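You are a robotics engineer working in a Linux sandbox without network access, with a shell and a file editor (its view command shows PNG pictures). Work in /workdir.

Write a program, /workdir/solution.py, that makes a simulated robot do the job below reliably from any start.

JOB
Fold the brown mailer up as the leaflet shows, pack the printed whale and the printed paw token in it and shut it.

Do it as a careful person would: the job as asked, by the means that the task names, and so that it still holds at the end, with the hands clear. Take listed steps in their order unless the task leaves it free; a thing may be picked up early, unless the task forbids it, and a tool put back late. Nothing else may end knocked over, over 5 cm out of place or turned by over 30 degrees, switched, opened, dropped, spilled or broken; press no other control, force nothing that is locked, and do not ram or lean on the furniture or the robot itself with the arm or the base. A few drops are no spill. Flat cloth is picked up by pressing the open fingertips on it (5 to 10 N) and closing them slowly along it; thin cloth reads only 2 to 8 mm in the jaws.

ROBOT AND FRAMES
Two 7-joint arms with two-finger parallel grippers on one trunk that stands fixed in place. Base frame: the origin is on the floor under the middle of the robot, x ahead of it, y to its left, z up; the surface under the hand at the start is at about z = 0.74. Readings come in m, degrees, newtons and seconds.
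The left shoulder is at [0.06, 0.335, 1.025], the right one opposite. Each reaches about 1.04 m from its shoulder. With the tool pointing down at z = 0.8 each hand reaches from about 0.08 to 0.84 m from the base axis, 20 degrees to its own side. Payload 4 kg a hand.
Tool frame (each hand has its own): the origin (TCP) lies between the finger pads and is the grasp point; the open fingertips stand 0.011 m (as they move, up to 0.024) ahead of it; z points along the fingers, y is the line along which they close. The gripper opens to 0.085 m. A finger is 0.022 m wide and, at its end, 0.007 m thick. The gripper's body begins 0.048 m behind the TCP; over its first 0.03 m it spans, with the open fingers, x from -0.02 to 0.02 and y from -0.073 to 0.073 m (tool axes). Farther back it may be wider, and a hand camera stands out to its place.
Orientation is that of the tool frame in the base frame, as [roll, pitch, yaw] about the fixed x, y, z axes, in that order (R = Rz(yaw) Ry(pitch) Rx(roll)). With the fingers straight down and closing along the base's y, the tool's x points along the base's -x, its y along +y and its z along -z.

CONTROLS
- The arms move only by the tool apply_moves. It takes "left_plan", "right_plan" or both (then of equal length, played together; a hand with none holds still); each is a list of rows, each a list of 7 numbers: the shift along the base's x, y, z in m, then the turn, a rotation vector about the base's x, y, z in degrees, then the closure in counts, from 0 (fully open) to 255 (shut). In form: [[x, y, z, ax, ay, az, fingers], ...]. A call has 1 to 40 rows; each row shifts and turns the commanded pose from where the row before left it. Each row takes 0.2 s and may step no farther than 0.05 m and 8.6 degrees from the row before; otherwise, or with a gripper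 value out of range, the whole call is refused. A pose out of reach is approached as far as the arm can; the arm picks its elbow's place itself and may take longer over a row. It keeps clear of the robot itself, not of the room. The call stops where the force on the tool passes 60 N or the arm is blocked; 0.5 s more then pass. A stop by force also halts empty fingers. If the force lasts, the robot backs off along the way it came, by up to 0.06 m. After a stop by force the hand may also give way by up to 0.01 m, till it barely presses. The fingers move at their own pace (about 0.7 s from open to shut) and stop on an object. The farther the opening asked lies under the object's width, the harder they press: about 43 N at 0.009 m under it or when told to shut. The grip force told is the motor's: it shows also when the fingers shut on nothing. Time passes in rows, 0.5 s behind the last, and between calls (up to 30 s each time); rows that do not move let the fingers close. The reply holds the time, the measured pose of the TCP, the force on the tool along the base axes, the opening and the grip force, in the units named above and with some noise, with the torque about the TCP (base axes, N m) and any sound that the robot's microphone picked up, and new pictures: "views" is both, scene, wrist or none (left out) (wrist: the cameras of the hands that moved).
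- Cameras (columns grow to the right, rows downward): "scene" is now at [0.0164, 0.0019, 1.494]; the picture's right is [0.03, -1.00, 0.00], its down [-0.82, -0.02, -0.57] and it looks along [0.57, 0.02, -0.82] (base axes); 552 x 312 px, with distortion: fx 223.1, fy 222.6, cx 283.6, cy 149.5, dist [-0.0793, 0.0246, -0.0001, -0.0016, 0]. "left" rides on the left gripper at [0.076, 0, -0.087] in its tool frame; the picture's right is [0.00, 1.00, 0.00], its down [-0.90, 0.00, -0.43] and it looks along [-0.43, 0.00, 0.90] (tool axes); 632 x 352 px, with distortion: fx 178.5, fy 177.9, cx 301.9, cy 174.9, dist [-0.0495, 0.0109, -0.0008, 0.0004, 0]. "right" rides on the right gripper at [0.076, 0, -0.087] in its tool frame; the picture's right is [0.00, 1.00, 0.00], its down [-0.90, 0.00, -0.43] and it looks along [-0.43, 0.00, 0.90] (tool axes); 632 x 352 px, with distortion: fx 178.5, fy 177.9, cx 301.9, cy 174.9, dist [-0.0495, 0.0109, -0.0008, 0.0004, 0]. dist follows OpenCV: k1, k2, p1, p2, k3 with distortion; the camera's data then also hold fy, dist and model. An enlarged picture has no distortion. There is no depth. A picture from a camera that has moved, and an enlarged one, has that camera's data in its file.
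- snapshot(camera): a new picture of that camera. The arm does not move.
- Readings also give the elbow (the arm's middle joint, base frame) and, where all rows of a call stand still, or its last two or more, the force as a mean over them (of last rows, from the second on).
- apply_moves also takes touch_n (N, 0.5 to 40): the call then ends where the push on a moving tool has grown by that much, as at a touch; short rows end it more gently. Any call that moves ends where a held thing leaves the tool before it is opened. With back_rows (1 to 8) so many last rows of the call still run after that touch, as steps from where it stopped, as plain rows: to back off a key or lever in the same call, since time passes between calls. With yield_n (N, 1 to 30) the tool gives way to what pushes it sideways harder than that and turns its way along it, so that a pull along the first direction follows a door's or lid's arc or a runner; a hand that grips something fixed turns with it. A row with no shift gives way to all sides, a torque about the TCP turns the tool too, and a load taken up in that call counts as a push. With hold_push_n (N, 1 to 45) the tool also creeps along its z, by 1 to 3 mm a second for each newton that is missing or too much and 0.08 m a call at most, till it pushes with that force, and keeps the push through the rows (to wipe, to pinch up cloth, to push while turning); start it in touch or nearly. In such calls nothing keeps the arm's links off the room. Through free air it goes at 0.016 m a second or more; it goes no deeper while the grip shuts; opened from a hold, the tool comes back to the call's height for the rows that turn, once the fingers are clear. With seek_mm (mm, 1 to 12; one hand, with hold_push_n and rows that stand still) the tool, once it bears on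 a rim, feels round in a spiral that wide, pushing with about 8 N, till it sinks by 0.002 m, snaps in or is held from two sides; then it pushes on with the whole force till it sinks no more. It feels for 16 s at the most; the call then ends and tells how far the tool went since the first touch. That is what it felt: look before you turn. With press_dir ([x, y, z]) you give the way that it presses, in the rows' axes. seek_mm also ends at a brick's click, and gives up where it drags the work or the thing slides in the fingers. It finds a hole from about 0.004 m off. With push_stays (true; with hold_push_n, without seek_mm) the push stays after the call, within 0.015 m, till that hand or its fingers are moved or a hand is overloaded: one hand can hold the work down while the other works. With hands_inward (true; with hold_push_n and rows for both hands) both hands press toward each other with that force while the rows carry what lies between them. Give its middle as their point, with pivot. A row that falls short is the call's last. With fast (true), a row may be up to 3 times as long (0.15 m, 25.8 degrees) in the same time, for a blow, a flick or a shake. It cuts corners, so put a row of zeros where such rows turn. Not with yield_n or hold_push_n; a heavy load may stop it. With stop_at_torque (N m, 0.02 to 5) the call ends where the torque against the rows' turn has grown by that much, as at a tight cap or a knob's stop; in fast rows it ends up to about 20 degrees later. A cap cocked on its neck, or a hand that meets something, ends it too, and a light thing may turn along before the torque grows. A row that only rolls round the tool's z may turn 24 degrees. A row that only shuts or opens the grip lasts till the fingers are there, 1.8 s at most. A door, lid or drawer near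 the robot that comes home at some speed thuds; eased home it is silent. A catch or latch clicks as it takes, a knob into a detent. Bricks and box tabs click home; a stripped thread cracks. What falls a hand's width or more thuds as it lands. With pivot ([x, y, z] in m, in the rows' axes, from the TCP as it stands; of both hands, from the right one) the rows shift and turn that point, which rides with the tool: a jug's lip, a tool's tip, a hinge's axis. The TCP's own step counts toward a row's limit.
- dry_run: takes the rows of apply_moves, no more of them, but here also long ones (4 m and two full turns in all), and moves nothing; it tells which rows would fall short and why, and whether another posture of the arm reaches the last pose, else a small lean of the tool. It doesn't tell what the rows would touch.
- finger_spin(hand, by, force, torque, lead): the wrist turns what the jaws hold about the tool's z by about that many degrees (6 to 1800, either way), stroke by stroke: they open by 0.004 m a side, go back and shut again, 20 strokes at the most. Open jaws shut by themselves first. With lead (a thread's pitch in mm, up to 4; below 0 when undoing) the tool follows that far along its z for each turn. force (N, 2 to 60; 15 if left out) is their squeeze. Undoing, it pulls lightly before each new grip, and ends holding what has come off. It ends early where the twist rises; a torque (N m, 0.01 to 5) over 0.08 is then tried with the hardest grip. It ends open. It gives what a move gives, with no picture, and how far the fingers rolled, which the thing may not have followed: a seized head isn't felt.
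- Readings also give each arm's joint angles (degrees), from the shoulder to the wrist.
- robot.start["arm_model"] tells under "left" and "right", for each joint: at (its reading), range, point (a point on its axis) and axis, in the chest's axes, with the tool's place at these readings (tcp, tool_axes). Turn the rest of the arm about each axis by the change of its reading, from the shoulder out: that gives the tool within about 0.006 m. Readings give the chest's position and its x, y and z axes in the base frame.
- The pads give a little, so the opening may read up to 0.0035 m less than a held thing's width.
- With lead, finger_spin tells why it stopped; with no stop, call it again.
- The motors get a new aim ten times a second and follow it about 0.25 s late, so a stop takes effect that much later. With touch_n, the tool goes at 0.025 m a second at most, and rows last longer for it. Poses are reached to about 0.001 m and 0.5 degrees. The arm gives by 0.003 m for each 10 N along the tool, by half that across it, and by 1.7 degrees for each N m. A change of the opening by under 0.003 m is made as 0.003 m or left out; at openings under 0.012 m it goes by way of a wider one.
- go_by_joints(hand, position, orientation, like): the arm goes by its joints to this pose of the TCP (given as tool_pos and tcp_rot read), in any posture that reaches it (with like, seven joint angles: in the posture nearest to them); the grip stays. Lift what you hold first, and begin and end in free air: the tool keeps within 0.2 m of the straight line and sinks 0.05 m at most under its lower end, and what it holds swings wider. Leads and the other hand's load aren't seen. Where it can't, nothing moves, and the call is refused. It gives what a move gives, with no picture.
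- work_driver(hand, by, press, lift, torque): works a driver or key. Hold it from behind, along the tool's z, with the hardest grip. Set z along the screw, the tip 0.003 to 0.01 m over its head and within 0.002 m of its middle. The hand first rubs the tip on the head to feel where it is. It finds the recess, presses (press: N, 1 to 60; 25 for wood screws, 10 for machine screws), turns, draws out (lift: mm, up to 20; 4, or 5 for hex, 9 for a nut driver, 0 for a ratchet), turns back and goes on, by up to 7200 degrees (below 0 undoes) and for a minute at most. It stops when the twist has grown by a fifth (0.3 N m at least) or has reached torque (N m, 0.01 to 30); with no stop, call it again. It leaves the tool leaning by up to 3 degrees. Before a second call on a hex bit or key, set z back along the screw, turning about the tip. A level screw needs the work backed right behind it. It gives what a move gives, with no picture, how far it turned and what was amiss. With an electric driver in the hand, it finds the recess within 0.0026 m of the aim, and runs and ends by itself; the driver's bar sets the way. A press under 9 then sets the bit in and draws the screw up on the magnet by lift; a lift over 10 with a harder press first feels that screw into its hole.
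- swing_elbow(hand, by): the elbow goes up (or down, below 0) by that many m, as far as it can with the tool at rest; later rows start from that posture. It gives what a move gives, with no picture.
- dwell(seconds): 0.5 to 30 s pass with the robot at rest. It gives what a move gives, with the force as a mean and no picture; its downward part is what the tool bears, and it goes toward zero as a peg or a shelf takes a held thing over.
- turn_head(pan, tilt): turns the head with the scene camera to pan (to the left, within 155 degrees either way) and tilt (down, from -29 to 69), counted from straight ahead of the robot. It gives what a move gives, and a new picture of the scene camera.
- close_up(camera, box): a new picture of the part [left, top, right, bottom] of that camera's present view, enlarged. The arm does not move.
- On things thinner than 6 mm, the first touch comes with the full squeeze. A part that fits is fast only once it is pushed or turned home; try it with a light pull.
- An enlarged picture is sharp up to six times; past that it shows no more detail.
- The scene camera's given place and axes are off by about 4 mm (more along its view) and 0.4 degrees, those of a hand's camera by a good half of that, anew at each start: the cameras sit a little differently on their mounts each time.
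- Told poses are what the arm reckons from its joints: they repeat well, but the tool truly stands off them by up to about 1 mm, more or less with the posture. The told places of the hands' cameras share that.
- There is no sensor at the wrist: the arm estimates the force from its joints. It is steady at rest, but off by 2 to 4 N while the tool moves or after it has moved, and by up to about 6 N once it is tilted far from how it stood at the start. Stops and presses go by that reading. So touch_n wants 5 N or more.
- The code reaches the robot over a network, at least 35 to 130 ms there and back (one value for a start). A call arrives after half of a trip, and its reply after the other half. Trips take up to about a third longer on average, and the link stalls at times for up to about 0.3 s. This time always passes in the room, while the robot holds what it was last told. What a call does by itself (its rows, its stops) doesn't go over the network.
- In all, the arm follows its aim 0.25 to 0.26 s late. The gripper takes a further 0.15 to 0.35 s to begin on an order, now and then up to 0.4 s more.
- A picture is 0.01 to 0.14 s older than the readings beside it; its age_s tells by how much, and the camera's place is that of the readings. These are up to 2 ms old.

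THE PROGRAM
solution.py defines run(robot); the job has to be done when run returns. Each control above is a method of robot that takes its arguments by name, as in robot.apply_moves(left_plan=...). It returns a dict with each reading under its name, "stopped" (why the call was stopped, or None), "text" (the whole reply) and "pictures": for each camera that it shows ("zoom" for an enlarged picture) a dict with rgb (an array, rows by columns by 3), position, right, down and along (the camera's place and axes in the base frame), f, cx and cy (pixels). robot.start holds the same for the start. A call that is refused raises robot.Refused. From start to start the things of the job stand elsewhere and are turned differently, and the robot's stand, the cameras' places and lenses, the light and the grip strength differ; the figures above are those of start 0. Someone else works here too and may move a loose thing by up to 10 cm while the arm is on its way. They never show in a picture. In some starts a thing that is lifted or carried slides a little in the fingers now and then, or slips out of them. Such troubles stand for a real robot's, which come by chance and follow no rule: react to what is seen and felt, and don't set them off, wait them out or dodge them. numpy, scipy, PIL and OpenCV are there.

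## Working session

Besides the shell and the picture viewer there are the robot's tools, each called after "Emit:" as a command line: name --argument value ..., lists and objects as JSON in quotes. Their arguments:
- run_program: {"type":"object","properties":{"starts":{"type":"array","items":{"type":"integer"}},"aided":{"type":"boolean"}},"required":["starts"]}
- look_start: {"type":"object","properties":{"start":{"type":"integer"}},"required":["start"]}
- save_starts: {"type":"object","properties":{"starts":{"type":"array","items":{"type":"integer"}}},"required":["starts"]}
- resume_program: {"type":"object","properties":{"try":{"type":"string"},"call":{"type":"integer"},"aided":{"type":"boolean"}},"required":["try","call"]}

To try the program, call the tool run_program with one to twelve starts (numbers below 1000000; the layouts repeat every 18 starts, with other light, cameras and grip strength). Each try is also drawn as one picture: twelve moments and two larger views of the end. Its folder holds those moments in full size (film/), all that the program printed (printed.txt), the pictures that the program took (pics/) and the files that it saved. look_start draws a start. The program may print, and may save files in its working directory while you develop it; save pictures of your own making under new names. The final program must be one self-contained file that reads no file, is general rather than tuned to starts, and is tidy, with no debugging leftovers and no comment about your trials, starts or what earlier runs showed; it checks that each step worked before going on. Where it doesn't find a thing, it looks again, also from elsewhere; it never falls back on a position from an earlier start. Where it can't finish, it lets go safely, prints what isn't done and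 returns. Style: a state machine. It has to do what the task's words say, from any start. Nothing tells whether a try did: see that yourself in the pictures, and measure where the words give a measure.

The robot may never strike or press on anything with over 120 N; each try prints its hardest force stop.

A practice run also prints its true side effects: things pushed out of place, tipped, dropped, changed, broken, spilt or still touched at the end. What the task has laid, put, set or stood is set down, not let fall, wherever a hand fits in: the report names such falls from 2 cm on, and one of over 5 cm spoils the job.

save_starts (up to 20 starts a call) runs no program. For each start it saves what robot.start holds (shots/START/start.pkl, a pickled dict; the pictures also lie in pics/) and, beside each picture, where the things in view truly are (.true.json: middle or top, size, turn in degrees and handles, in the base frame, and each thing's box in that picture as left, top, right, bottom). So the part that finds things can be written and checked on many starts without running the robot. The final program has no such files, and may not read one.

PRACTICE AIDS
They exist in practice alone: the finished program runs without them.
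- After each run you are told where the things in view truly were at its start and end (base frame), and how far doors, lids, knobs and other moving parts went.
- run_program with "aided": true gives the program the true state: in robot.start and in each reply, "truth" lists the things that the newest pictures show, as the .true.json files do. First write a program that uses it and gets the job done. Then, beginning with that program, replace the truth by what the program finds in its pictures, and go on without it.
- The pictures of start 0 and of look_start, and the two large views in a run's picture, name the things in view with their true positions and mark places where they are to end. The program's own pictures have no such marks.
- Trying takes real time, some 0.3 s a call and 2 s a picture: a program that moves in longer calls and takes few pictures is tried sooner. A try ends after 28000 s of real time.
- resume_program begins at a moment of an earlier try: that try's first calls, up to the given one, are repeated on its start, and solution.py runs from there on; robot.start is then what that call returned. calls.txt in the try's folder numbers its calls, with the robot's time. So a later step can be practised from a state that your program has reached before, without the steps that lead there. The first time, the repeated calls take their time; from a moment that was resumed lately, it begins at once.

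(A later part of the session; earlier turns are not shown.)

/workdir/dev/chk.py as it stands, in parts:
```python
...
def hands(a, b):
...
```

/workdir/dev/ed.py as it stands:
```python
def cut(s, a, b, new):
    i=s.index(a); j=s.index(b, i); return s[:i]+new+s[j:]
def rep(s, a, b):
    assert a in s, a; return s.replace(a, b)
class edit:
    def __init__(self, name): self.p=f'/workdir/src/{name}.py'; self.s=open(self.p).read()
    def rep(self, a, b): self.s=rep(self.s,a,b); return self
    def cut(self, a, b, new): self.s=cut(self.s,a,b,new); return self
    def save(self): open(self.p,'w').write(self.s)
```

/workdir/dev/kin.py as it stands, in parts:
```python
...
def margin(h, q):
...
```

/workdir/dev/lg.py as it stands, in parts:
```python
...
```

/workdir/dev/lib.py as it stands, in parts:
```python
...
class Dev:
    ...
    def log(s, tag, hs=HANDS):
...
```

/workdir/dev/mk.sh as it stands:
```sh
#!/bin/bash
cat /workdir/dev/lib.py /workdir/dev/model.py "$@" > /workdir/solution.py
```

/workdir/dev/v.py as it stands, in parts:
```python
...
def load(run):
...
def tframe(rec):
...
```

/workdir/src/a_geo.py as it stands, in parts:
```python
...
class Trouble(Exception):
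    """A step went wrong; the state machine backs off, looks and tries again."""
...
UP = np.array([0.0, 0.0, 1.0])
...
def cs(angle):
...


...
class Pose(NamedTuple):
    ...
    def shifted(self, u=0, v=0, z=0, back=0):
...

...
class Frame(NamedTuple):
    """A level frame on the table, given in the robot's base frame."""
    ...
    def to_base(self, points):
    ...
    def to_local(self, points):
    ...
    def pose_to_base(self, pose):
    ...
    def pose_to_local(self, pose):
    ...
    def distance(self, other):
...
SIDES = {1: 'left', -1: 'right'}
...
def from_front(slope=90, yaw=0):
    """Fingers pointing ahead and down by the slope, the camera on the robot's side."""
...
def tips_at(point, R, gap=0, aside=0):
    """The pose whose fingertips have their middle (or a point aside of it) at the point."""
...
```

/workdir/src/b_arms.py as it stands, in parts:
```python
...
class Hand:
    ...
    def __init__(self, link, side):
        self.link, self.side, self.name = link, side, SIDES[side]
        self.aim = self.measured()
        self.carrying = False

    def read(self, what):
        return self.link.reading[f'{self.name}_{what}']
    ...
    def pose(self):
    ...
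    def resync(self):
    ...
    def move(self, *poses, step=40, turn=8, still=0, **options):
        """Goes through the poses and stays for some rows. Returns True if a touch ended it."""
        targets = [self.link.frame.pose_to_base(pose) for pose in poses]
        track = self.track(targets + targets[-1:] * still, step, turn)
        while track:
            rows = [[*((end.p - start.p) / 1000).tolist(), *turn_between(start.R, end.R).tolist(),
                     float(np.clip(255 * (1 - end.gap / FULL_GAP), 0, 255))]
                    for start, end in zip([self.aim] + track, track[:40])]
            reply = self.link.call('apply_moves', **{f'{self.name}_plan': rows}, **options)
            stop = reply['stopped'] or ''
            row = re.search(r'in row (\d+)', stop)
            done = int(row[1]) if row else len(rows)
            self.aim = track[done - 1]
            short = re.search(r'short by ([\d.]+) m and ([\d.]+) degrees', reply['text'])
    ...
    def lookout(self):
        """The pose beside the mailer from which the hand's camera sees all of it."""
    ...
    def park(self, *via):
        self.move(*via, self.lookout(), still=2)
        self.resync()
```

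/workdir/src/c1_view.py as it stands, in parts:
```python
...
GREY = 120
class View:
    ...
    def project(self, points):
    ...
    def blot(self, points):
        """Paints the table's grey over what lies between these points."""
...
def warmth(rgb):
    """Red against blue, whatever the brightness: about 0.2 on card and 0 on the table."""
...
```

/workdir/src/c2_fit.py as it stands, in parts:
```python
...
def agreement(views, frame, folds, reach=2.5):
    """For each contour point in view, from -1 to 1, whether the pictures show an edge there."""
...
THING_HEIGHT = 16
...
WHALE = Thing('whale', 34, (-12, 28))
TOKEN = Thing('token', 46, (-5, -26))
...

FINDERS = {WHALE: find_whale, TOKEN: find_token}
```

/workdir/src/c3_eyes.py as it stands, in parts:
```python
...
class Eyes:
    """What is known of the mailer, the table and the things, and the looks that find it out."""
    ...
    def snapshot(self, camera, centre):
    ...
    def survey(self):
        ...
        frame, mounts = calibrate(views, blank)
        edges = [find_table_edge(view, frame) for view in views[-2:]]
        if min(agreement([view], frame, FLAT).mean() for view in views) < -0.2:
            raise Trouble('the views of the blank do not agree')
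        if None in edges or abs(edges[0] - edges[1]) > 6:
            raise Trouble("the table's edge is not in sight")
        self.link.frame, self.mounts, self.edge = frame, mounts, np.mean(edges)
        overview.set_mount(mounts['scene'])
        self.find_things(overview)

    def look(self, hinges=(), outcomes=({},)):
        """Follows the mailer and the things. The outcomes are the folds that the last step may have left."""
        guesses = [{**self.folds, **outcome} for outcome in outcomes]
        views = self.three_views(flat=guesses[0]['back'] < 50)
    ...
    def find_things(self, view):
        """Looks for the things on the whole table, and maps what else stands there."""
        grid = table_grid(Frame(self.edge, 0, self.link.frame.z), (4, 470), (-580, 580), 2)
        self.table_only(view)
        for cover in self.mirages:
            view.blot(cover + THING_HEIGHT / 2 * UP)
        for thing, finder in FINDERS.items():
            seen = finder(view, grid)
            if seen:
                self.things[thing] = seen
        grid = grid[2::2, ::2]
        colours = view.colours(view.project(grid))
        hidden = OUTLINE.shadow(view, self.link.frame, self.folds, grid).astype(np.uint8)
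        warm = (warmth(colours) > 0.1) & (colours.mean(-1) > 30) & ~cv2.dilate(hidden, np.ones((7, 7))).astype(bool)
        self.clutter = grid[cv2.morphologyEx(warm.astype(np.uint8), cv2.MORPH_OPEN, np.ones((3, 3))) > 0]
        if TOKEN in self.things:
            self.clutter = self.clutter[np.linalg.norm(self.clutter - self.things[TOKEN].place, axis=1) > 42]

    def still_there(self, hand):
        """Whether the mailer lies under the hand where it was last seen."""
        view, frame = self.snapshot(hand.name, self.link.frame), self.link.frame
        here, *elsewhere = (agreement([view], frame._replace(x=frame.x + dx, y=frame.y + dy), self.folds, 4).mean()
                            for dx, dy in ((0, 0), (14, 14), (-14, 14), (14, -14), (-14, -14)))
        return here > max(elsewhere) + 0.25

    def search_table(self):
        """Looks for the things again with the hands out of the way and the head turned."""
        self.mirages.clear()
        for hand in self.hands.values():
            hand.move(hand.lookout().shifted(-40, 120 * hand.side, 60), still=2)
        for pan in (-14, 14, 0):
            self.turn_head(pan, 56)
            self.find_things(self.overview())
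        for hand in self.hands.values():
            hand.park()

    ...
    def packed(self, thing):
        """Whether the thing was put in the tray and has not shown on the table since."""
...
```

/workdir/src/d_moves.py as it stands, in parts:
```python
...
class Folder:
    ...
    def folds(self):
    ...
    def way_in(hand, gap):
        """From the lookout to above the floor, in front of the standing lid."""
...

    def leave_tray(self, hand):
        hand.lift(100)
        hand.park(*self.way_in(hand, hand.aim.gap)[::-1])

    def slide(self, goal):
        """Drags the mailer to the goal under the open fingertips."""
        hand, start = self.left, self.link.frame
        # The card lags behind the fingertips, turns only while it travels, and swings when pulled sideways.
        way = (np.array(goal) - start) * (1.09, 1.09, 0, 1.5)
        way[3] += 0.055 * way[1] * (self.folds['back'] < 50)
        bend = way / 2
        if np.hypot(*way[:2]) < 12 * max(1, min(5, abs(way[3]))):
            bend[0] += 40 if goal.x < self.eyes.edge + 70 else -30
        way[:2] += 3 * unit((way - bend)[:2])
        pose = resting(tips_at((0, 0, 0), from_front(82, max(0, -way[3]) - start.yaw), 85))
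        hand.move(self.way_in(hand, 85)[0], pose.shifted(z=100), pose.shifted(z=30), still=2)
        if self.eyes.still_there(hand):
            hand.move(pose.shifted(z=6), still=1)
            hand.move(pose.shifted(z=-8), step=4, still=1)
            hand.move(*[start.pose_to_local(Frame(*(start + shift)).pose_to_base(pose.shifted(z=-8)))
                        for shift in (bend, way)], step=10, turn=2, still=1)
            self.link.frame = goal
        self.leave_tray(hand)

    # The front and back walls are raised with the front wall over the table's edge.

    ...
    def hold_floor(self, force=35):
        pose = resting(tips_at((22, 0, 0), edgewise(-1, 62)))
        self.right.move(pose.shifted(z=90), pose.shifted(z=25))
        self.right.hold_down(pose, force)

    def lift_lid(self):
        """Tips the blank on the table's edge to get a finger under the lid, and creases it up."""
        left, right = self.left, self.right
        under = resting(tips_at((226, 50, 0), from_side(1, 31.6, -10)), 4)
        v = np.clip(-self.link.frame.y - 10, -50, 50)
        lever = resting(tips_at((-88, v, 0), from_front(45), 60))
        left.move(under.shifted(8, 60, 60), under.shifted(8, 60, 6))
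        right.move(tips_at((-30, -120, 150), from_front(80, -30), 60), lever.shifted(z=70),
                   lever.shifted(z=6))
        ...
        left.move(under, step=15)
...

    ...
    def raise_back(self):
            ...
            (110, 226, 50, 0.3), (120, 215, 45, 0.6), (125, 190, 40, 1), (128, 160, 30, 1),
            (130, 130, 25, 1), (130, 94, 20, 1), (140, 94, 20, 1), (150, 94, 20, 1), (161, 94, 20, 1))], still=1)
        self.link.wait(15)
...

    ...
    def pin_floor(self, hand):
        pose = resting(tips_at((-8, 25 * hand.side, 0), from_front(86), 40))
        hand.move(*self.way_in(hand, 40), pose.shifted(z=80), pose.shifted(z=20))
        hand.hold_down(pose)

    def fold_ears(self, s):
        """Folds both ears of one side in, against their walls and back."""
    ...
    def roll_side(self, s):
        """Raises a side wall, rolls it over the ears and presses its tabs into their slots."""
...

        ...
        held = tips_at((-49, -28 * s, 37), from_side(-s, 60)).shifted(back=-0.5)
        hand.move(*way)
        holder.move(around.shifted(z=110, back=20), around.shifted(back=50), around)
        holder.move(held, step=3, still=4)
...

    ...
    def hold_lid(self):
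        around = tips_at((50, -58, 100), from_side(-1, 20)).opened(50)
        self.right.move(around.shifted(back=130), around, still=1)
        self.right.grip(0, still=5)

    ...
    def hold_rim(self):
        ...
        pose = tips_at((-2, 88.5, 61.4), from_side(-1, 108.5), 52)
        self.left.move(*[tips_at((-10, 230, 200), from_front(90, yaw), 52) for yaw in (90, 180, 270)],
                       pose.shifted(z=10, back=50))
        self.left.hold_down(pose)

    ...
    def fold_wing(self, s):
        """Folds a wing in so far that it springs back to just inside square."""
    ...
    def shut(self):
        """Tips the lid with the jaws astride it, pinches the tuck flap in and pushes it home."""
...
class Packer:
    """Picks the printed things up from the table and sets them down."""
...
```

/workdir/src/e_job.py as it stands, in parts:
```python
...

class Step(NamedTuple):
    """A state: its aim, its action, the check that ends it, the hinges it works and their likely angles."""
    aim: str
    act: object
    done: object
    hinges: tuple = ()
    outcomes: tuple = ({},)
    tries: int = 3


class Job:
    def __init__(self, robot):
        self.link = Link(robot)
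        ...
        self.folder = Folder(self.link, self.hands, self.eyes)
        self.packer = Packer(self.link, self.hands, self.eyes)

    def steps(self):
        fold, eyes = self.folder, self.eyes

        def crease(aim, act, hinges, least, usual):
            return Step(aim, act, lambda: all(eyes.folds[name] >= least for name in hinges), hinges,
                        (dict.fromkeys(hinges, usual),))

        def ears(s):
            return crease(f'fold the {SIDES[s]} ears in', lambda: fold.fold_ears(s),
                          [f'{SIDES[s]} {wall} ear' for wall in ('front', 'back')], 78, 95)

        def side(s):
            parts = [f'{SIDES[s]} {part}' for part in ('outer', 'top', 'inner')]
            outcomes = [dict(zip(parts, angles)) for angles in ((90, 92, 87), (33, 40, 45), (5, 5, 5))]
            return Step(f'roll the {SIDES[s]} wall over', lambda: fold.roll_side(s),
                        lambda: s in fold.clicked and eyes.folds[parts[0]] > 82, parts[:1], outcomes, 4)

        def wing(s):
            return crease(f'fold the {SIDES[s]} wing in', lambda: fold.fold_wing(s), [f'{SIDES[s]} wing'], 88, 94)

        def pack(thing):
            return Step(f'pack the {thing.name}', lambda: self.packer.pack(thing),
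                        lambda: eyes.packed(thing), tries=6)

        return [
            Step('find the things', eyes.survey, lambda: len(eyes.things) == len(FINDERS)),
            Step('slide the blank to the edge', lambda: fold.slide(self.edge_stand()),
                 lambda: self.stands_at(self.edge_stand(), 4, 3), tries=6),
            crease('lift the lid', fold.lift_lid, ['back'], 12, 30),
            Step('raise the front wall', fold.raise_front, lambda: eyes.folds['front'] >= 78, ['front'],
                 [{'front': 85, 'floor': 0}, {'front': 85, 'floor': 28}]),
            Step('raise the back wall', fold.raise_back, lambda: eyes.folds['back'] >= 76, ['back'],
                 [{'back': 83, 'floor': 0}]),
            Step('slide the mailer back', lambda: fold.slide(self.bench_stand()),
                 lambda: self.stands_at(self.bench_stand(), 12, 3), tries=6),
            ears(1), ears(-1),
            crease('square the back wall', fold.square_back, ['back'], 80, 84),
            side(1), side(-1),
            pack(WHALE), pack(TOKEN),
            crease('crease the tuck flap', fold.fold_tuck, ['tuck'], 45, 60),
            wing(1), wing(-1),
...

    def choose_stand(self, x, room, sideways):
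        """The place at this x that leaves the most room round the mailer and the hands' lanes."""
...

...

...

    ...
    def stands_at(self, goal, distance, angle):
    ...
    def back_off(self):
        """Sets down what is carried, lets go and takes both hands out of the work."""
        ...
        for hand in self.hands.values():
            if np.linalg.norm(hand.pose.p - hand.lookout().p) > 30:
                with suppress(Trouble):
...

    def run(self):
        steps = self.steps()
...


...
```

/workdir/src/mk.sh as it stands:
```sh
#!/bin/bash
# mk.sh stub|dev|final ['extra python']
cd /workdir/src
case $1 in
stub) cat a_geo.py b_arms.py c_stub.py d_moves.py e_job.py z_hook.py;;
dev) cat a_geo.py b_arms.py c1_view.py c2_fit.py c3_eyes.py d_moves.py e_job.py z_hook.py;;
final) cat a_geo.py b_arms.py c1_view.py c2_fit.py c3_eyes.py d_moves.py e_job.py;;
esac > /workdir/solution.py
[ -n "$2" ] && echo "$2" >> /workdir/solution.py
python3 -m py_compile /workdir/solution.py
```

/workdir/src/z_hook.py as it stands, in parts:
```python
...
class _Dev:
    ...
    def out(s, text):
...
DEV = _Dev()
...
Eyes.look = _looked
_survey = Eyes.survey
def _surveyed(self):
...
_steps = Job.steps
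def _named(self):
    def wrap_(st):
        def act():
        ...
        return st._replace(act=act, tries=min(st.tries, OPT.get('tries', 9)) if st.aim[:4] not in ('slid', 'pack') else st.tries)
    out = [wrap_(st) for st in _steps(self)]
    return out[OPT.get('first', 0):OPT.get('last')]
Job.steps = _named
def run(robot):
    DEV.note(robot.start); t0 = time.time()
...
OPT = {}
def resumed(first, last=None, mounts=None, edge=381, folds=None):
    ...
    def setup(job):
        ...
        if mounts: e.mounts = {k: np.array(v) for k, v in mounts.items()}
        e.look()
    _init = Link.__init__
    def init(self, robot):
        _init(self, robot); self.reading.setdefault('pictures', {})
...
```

```bash
cd /workdir; python3 dev/lg.py 052_start5 'pack the token' | sed -n '16,34p' | cut -c1-150; python3 - <<'E'
import re,glob
for d in sorted(glob.glob('/workdir/runs/0[45]*')):
    try: L=open(d+'/log.txt').read().split('\n')
    except: continue
    last=None; step=''
    for l in L:
        if l.startswith('=='): step=l
        m=re.search(r'M\((\d+),(-?\d+),\d+,(-?\d+)',l)
        if m:
            p=[int(x) for x in m.groups()]
            if last and max(abs(p[0]-last[0]),abs(p[1]-last[1]))>14 and 'slide:' not in l: print(d[-11:],step,l[:50],last,p)
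            last=p
E
```

```text
#248 t542 grip:331 R[-4 -27 34] F[-1 -1 2] w54.4 > M(523,-2,741,1,t0)
#249 t545 lift:335 R[-5 -26 134] F[-2 -0 2] w54.4 > M(523,-2,741,1,t0)
#250 t550 park:364 R[0 -316 210] F[-2 2 -1] w60.4 > M(523,-2,741,1,t0)
#254 t550 pack the token: M(523,-2,741,1,t0) | err [0.2 -0.8 0.1] RFE+9 whale!14 w[7 33 11]y4t0 token!96 p[-3 -32 11]y-66t0 fit0.85
== pack the token
#255 t554 pick:1231 L[77 25 155] F[1 4 12] w71.6 > M(523,-43,744,-1,t3)
#256 t0 snapshot:736 > M(523,-43,744,-1,t3)
#257 t556 lift:335 L[74 26 216] F[1 2 -0] w71.6 > M(523,-43,741,-1,t0)
#258 t558 lift:335 L[74 26 270] F[1 1 0] w71.6 > M(523,-43,741,-1,t0)
#259 t560 back_off:1400 L[-0 316 270] F[0 -1 -1] w71.6 > M(523,-43,741,-1,t0)
#260 t562 by_joints:355 L[0 317 210] F[-2 1 -2] w71.6 > M(523,-43,741,-1,t0)
#261 t563 park:364 L[0 316 210] F[-3 1 -1] w59.6 > M(523,-43,741,-1,t0)
#265 t563 pack the token: M(523,-43,741,-1,t0) | err [0.4 -1.4 -0.2] RFE+9 whale!14 w[6 35 11]y2t0 token!12 p[-2 -30 11]y-68t0 fit0.86
/052_start5 == pack the token #255 t554 pick:1231<pack:1266 L[ 77. 25. 155.] F[  [523, -2, 1] [523, -43, -1]
```

```bash
cd /workdir; cat > dev/moved.py <<'E'
exec(open('/workdir/dev/v.py').read())
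for d in sorted(glob.glob(f'/workdir/runs/{sys.argv[1]}*/pics.pkl')):
    last={}; out=[]
    for r in pickle.load(open(d,'rb')):
        for n in ('printed whale','printed paw token','shipping box','leaflet'):
            for k,t in r['T'].items():
                if n in k and 'centre' in t:
                    p=np.array(t['centre'][:2])*1000
                    if k in last and np.linalg.norm(p-last[k])>8 and np.abs(tframe(r).to_local([*p,740])[:2]).max()>75: out.append(f"#{r['n']} {r['step']}: {k} {last[k]}->{p}")
                    last[k]=p
    print(d.split('/')[-2], out)
E
python3 dev/moved.py 05; python3 dev/moved.py 04 | grep '#'; grep -il "moved\|someone" runs/*/printed.txt runs/*/calls.txt | head; python3 dev/lg.py 057_start7 'pack the whale' | head -24 | cut -c1-200
```

```text
050_start0 []
051_start1 []
051_start15 []
051_start16 []
051_start5 []
051_start8 []
053_start5 []
054_start9 []
055_start9 []
056_start9 []
057_start10 []
057_start2 []
057_start3 []
057_start4 []
057_start6 []
057_start7 ['#243 pack the whale: printed whale [543. 299.]->[485. 173.]']
== pack the whale
#226 t511 pick:1269 L[82 328 150] F[0 0 -1] w60.0 > M(472,-43,741,1,t0)
#227 t0 snapshot:756 > M(472,-43,741,1,t0)
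#228 t513 pick:1276 L[81 328 90] F[-1 0 -1] w60.0 > M(472,-43,741,1,t0)
#229 t0 snapshot:756 > M(472,-43,741,1,t0)
#230 t515 pick:1276 L[81 328 59] F[1 1 -1] w60.0 > M(472,-43,741,1,t0)
#231 t0 snapshot:756 > M(472,-43,741,1,t0)
#232 t518 pick:1283 L[81 327 26] F[0 0 -0] w60.0 > M(472,-43,741,1,t0)
#233 t520 grip:331 L[81 327 26] F[0 0 -2] w33.5 > M(472,-43,741,1,t0)
#234 t521 pick:1289 L[81 327 39] F[0 -0 -4] w33.5 > M(472,-43,741,1,t0)
#235 t524 pack:1325 L[81 327 68] F[0 -1 -1] w33.5 > M(472,-43,741,1,t0)
#236 t526 pack:1326 L[-7 170 109] F[2 -0 -2] w0.0 || row 8 (left hand): the held thing left the tool; the commanded pose is now the measured one > M(472,-43,741,1,t0)
#237 t528 wait:252 > M(472,-43,741,1,t0)
#238 t530 lift:335 L[-13 169 179] F[-1 0 -3] w0.0 > M(472,-43,741,1,t0)
#239 t532 lift:335 L[-13 170 270] F[0 -1 -3] w0.0 > M(472,-43,741,1,t0)
#240 t534 back_off:1457 L[-1 316 270] F[0 -1 -2] w0.0 > M(472,-43,741,1,t0)
#241 t537 by_joints:355 L[0 316 210] F[-0 0 -1] w0.0 > M(472,-43,741,1,t0)
#242 t538 park:364 L[0 316 210] F[0 0 -0] w59.6 > M(472,-43,741,1,t0)
#246 t538 pack the whale: M(472,-43,741,1,t0) | err [0.4 0.2 -0.3] LI+5 RI+5 RT-4 w[17 216 8]y-11t0 p[57 -258 8]y-55t0 fit0.90
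== pack the whale
#247 t542 pick:1269 L[1 218 149] F[-1 1 -1] w59.6 > M(472,-43,741,1,t0)
#248 t0 snapshot:756 > M(472,-43,741,1,t0)
#249 t547 pick:1276 L[-1 217 88] F[1 0 0] w59.6 > M(472,-43,741,1,t0)
#250 t0 snapshot:756 > M(472,-43,741,1,t0)Traceback (most recent call last):
  File "/workdir/dev/moved.py", line 4, in <module>
    for r in pickle.load(open(d,'rb')):
             ~~~~~~~~~~~^^^^^^^^^^^^^^
EOFError: Ran out of input
```

```bash
cd /workdir; cat > tmp/e.py <<'E'
exec(open('/workdir/dev/ed.py').read())
edit('b_arms').rep('''        self.carrying = False

    def read''','''        self.carrying = self.parked = False

    def read''').rep('''        while track:
            rows''','''        self.parked = False
        while track:
            rows''').rep('''        self.move(*via, self.lookout(), still=2)
        self.resync()
''','''        self.move(*via, self.lookout(), still=2)
        self.resync()
        self.parked = True
''').save()
edit('c2_fit').rep('''FINDERS = {WHALE: find_whale, TOKEN: find_token}
''','''FINDERS = {WHALE: find_whale, TOKEN: find_token}


def find_on_table(thing, view, grid):
    """The first find that has bare table round it, and so is no part of the room beyond."""
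    ring = 60 * np.array([(*cs(angle), 0) for angle in range(0, 360, 10)])
    for _ in range(4):
        seen = FINDERS[thing](view, grid)
        if not seen:
            break
        colours = view.colours(view.project(seen.place + ring)[None])
        if ((np.abs(warmth(colours)) < 0.09) & (colours.mean(-1) > 0.4 * GREY)).mean() > 0.5:
            return seen
        view.blot(seen.cover + THING_HEIGHT / 2 * UP)
    return None
''').save()
edit('c3_eyes').rep('''        for thing, finder in FINDERS.items():
            seen = finder(view, grid)
''','''        for thing in FINDERS:
            seen = find_on_table(thing, view, grid)
''').cut('''    def still_there(self, hand):''','''    def search_table''','''    def still_there(self, hand):
        """Whether this hand's camera shows the mailer where it was last seen, rather than beside."""
        frame = self.link.frame
        view = self.snapshot(hand.name, frame)
        here, *beside = (agreement([view], Frame(*frame.to_base(shift), frame.yaw), self.folds, 3).mean()
                         for shift in ((0, 0, 0), (18, 0, 0), (-18, 0, 0), (0, 18, 0), (0, -18, 0)))
        self.margin = here, here - max(beside)
        return here > max(beside) + 0.08

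''').save()
edit('d_moves').rep('''    def leave_tray(self, hand):''','''    def arrive(self, hand, *poses):
        """Brings a hand close to the mailer. If the other is free, it checks that nobody has moved it."""
        hand.move(*poses, still=1)
        watcher = self.hands[-hand.side]
        if watcher.parked and not self.eyes.still_there(watcher):
            raise Trouble('the mailer has been moved')

    def leave_tray(self, hand):''').cut('''        hand.move(self.way_in(hand, 85)[0], pose.shifted(z=100)''','''        self.leave_tray(hand)

    # The front''','''        self.arrive(hand, self.way_in(hand, 85)[0], pose.shifted(z=100), pose.shifted(z=65))
        hand.move(pose.shifted(z=6), step=20, still=1)
        hand.move(pose.shifted(z=-8), step=4, still=1)
        hand.move(*[start.pose_to_local(Frame(*(start + shift)).pose_to_base(pose.shifted(z=-8)))
                    for shift in (bend, way)], step=10, turn=2, still=1)
        self.link.frame = goal
''').rep('''        self.right.move(pose.shifted(z=90), pose.shifted(z=25))''','''        self.arrive(self.right, pose.shifted(z=90), pose.shifted(z=25))''').rep('''        left.move(under.shifted(8, 60, 60), under''','''        self.arrive(left, under.shifted(8, 60, 60), under''').rep('''        hand.move(*self.way_in(hand, 40), pose.shifted(z=80), pose.shifted(z=20))
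''','''        self.arrive(hand, *self.way_in(hand, 40), pose.shifted(z=70))
        hand.move(pose.shifted(z=20), step=25)
''').rep('''        hand.move(*way)
        holder.move(around''','''        self.arrive(hand, *way)
        holder.move(around''').rep('''        self.right.move(around.shifted(back=130), around, still=1)''','''        self.arrive(self.right, around.shifted(back=130), around)''').rep('''        self.left.move(*[tips_at((-10, 230, 200), from_front(90, yaw), 52) for yaw in (90, 180, 270)],
                       pose.shifted(z=10, back=50))''','''        self.arrive(self.left, *[tips_at((-10, 230, 200), from_front(90, yaw), 52) for yaw in (90, 180, 270)],
                    pose.shifted(z=10, back=50))''').rep("(161, 94, 20, 1)","(158, 94, 20, 1)").save()
edit('e_job').cut('''class Step(NamedTuple):''','''class Job:''','''class Step(NamedTuple):
    """A state of the job."""
    aim: str
    act: object
    done: object
    hinges: tuple = ()          # the hinges that it works
    outcomes: tuple = ({},)     # the angles that it is likely to leave
    tries: int = 3
    after: object = None        # the slide that must be repeated if the mailer has left its stand


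''').cut('''    def steps(self):''','''    def choose_stand''','''    def steps(self):
        fold, eyes = self.folder, self.eyes

        def slide(aim, stand, distance):
            return Step(aim, lambda: fold.slide(stand()), lambda: self.settled(stand(), distance), tries=8)

        def crease(aim, act, hinges, least, usual, after=None):
            return Step(aim, act, lambda: all(eyes.folds[name] >= least for name in hinges), hinges,
                        (dict.fromkeys(hinges, usual),), after=after)

        def ears(s):
            return crease(f'fold the {SIDES[s]} ears in', lambda: fold.fold_ears(s),
                          [f'{SIDES[s]} {wall} ear' for wall in ('front', 'back')], 78, 95, to_bench)

        def side(s):
            parts = [f'{SIDES[s]} {part}' for part in ('outer', 'top', 'inner')]
            outcomes = [dict(zip(parts, angles)) for angles in ((90, 92, 87), (33, 40, 45), (5, 5, 5))]
            return Step(f'roll the {SIDES[s]} wall over', lambda: fold.roll_side(s),
                        lambda: s in fold.clicked and eyes.folds[parts[0]] > 82, parts[:1], outcomes, 4, to_bench)

        def wing(s):
            return crease(f'fold the {SIDES[s]} wing in', lambda: fold.fold_wing(s), [f'{SIDES[s]} wing'], 88, 94)

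        def pack(thing):
            return Step(f'pack the {thing.name}', lambda: self.packer.pack(thing),
                        lambda: eyes.packed(thing), tries=6)

        to_edge = slide('slide the blank to the edge', self.edge_stand, 4)
        to_bench = slide('slide the mailer back', self.bench_stand, 12)
        return [
            Step('find the things', eyes.survey, lambda: len(eyes.things) == len(FINDERS)),
            to_edge,
            crease('lift the lid', fold.lift_lid, ['back'], 12, 30, to_edge),
            Step('raise the front wall', fold.raise_front, lambda: eyes.folds['front'] >= 78, ['front'],
                 [{'front': 85, 'floor': 0}, {'front': 85, 'floor': 28}], after=to_edge),
            Step('raise the back wall', fold.raise_back, lambda: eyes.folds['back'] >= 78, ['back'],
                 [{'back': 87, 'floor': 0, 'left back ear': -10, 'right back ear': -10}]),
            to_bench,
            ears(1), ears(-1),
            crease('square the back wall', fold.square_back, ['back'], 83, 88, to_bench),
            side(1), side(-1),
            pack(WHALE), pack(TOKEN),
            crease('crease the tuck flap', fold.fold_tuck, ['tuck'], 45, 60),
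            wing(1), wing(-1),
            Step('shut the lid', fold.shut, lambda: eyes.folds['lid'] > 86, ['lid'],
                 [{'lid': 90, 'tuck': 88}, {'lid': 40, 'tuck': 65}])]

''').save()
E
python3 tmp/e.py; sed -n '/def stands_at/,$p' src/e_job.py | head -8; python3 dev/sum.py 057 | grep "lift lid"
```

```text
    def stands_at(self, goal, distance, angle):
        frame = self.link.frame
        return abs(frame.x - goal.x) < distance and abs(frame.y - goal.y) < 16 and abs(frame.yaw) < angle

    def back_off(self):
        """Sets down what is carried, lets go and takes both hands out of the work."""
        for hand in self.hands.values():
            hand.resync()
48 lift lid: BA=28 M432,-14,-3 err [ 0.3 -1.6 -0.4] f56
47 lift lid: BA=29 M429,24,-3 f53
59 lift lid: BA=27 M381,-10,-2 LFE+6 f57
59 lift lid: BA=28 M432,-11,-2 FR+6 RFE+4 f60
48 lift lid: BA=28 M383,-6,-3 LFE+5 f27
60 lift lid: BA=28 M381,-39,-2 f64
```

```bash
cd /workdir; cat > tmp/e.py <<'E'
exec(open('/workdir/dev/ed.py').read())
edit('e_job').cut('''    def stands_at(self''','''    def back_off''','''    def settled(self, goal, distance):
        """Whether the mailer stands at the goal; if so, that is its stand from now on."""
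        frame = self.link.frame
        there = abs(frame.x - goal.x) < distance and abs(frame.y - goal.y) < 16 and abs(frame.yaw) < 3
        self.stand = frame if there else None
        return there

    def displaced(self):
        return self.link.frame.distance(self.stand) > 12 or abs(self.link.frame.yaw) > 9

''').rep('''        self.packer = Packer(self.link, self.hands, self.eyes)
''','''        self.packer = Packer(self.link, self.hands, self.eyes)
        self.stand = None
''').cut('''    def run(self):''','''def run(robot)''','''    def attempt(self, step):
        try:
            step.act()
        except Trouble as trouble:
            print(f'{step.aim}: {trouble}')
            self.back_off()
        if step.act != self.eyes.survey:
            with suppress(Trouble):
                self.eyes.look(step.hinges, step.outcomes)

    def run(self):
        steps = self.steps()
        state, tries = 0, [0] * len(steps)
        while state < len(steps):
            step = steps[state]
            if step.done():
                state += 1
            elif tries[state] == step.tries:
                print('Not done:', '; '.join(left.aim for left in steps[state:]))
                return
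            elif step.after and self.displaced():
                state = steps.index(step.after)
            else:
                tries[state] += 1
                self.attempt(step)
        print('The mailer is folded, packed and shut.')


''').rep('''            if np.linalg.norm(hand.pose.p - hand.lookout().p) > 30:''','''            if not hand.parked:''').save()
edit('z_hook').rep('''    out = [wrap_(st) for st in _steps(self)]
''','''    raw = _steps(self); out = [wrap_(st) for st in raw]
    out = [st._replace(after=out[raw.index(st.after)] if st.after and not OPT.get('first') else None) for st in out]
''').rep('''_survey = Eyes.survey''','''_still = Eyes.still_there
def _stilled(self, hand):
    r = _still(self, hand); DEV.log.append(f'still {DEV.step} {hand.name} {self.margin[0]:.2f} {self.margin[1]:.2f}'); return r
Eyes.still_there = _stilled
_survey = Eyes.survey''').rep('''        e.look()
''','''        e.look()
        for h in job.hands.values(): h.parked = True
''').save()
E
python3 tmp/e.py; src/mk.sh dev "OPT.update(truth=0, tries=3, print=0)"; sed -n '/def survey/,/def look/p' src/c3_eyes.py | head -12
```

```text
    def survey(self):
        """Finds the flat blank, the table's edge and the things, and calibrates the cameras."""
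        pan, tilt = ((0, 56), (12, 50), (-12, 62))[self.surveys % 3]
        self.surveys += 1
        self.turn_head(pan, tilt)
        self.link.frame = Frame(430, 0, self.link.frame.z)
        for hand in self.hands.values():
            hand.by_joints(hand.lookout().shifted(0, 70 * hand.side, 30))
        overview = self.overview()
        score, blank = search_mailer(overview, Frame(520, 0, self.link.frame.z), FLAT, 280, range(-180, 180, 4))
        if score < 0.4:
            raise Trouble('the blank is not in sight')
```

```bash
cd /workdir; cat > tmp/e.py <<'E'
exec(open('/workdir/dev/ed.py').read())
edit('e_job').rep('''Step('find the things', eyes.survey, lambda: len(eyes.things) == len(FINDERS)),''','''Step('find the blank', eyes.survey, lambda: eyes.edge is not None),''').save()
edit('c3_eyes').rep('''        self.find_things(overview)

    def look(''','''        self.find_things(overview)
        if len(self.things) < len(FINDERS):
            self.search_table()

    def look(''').save()
E
python3 tmp/e.py; src/mk.sh dev "OPT.update(truth=0, tries=3, print=0)"
```

```text
(no output)
```

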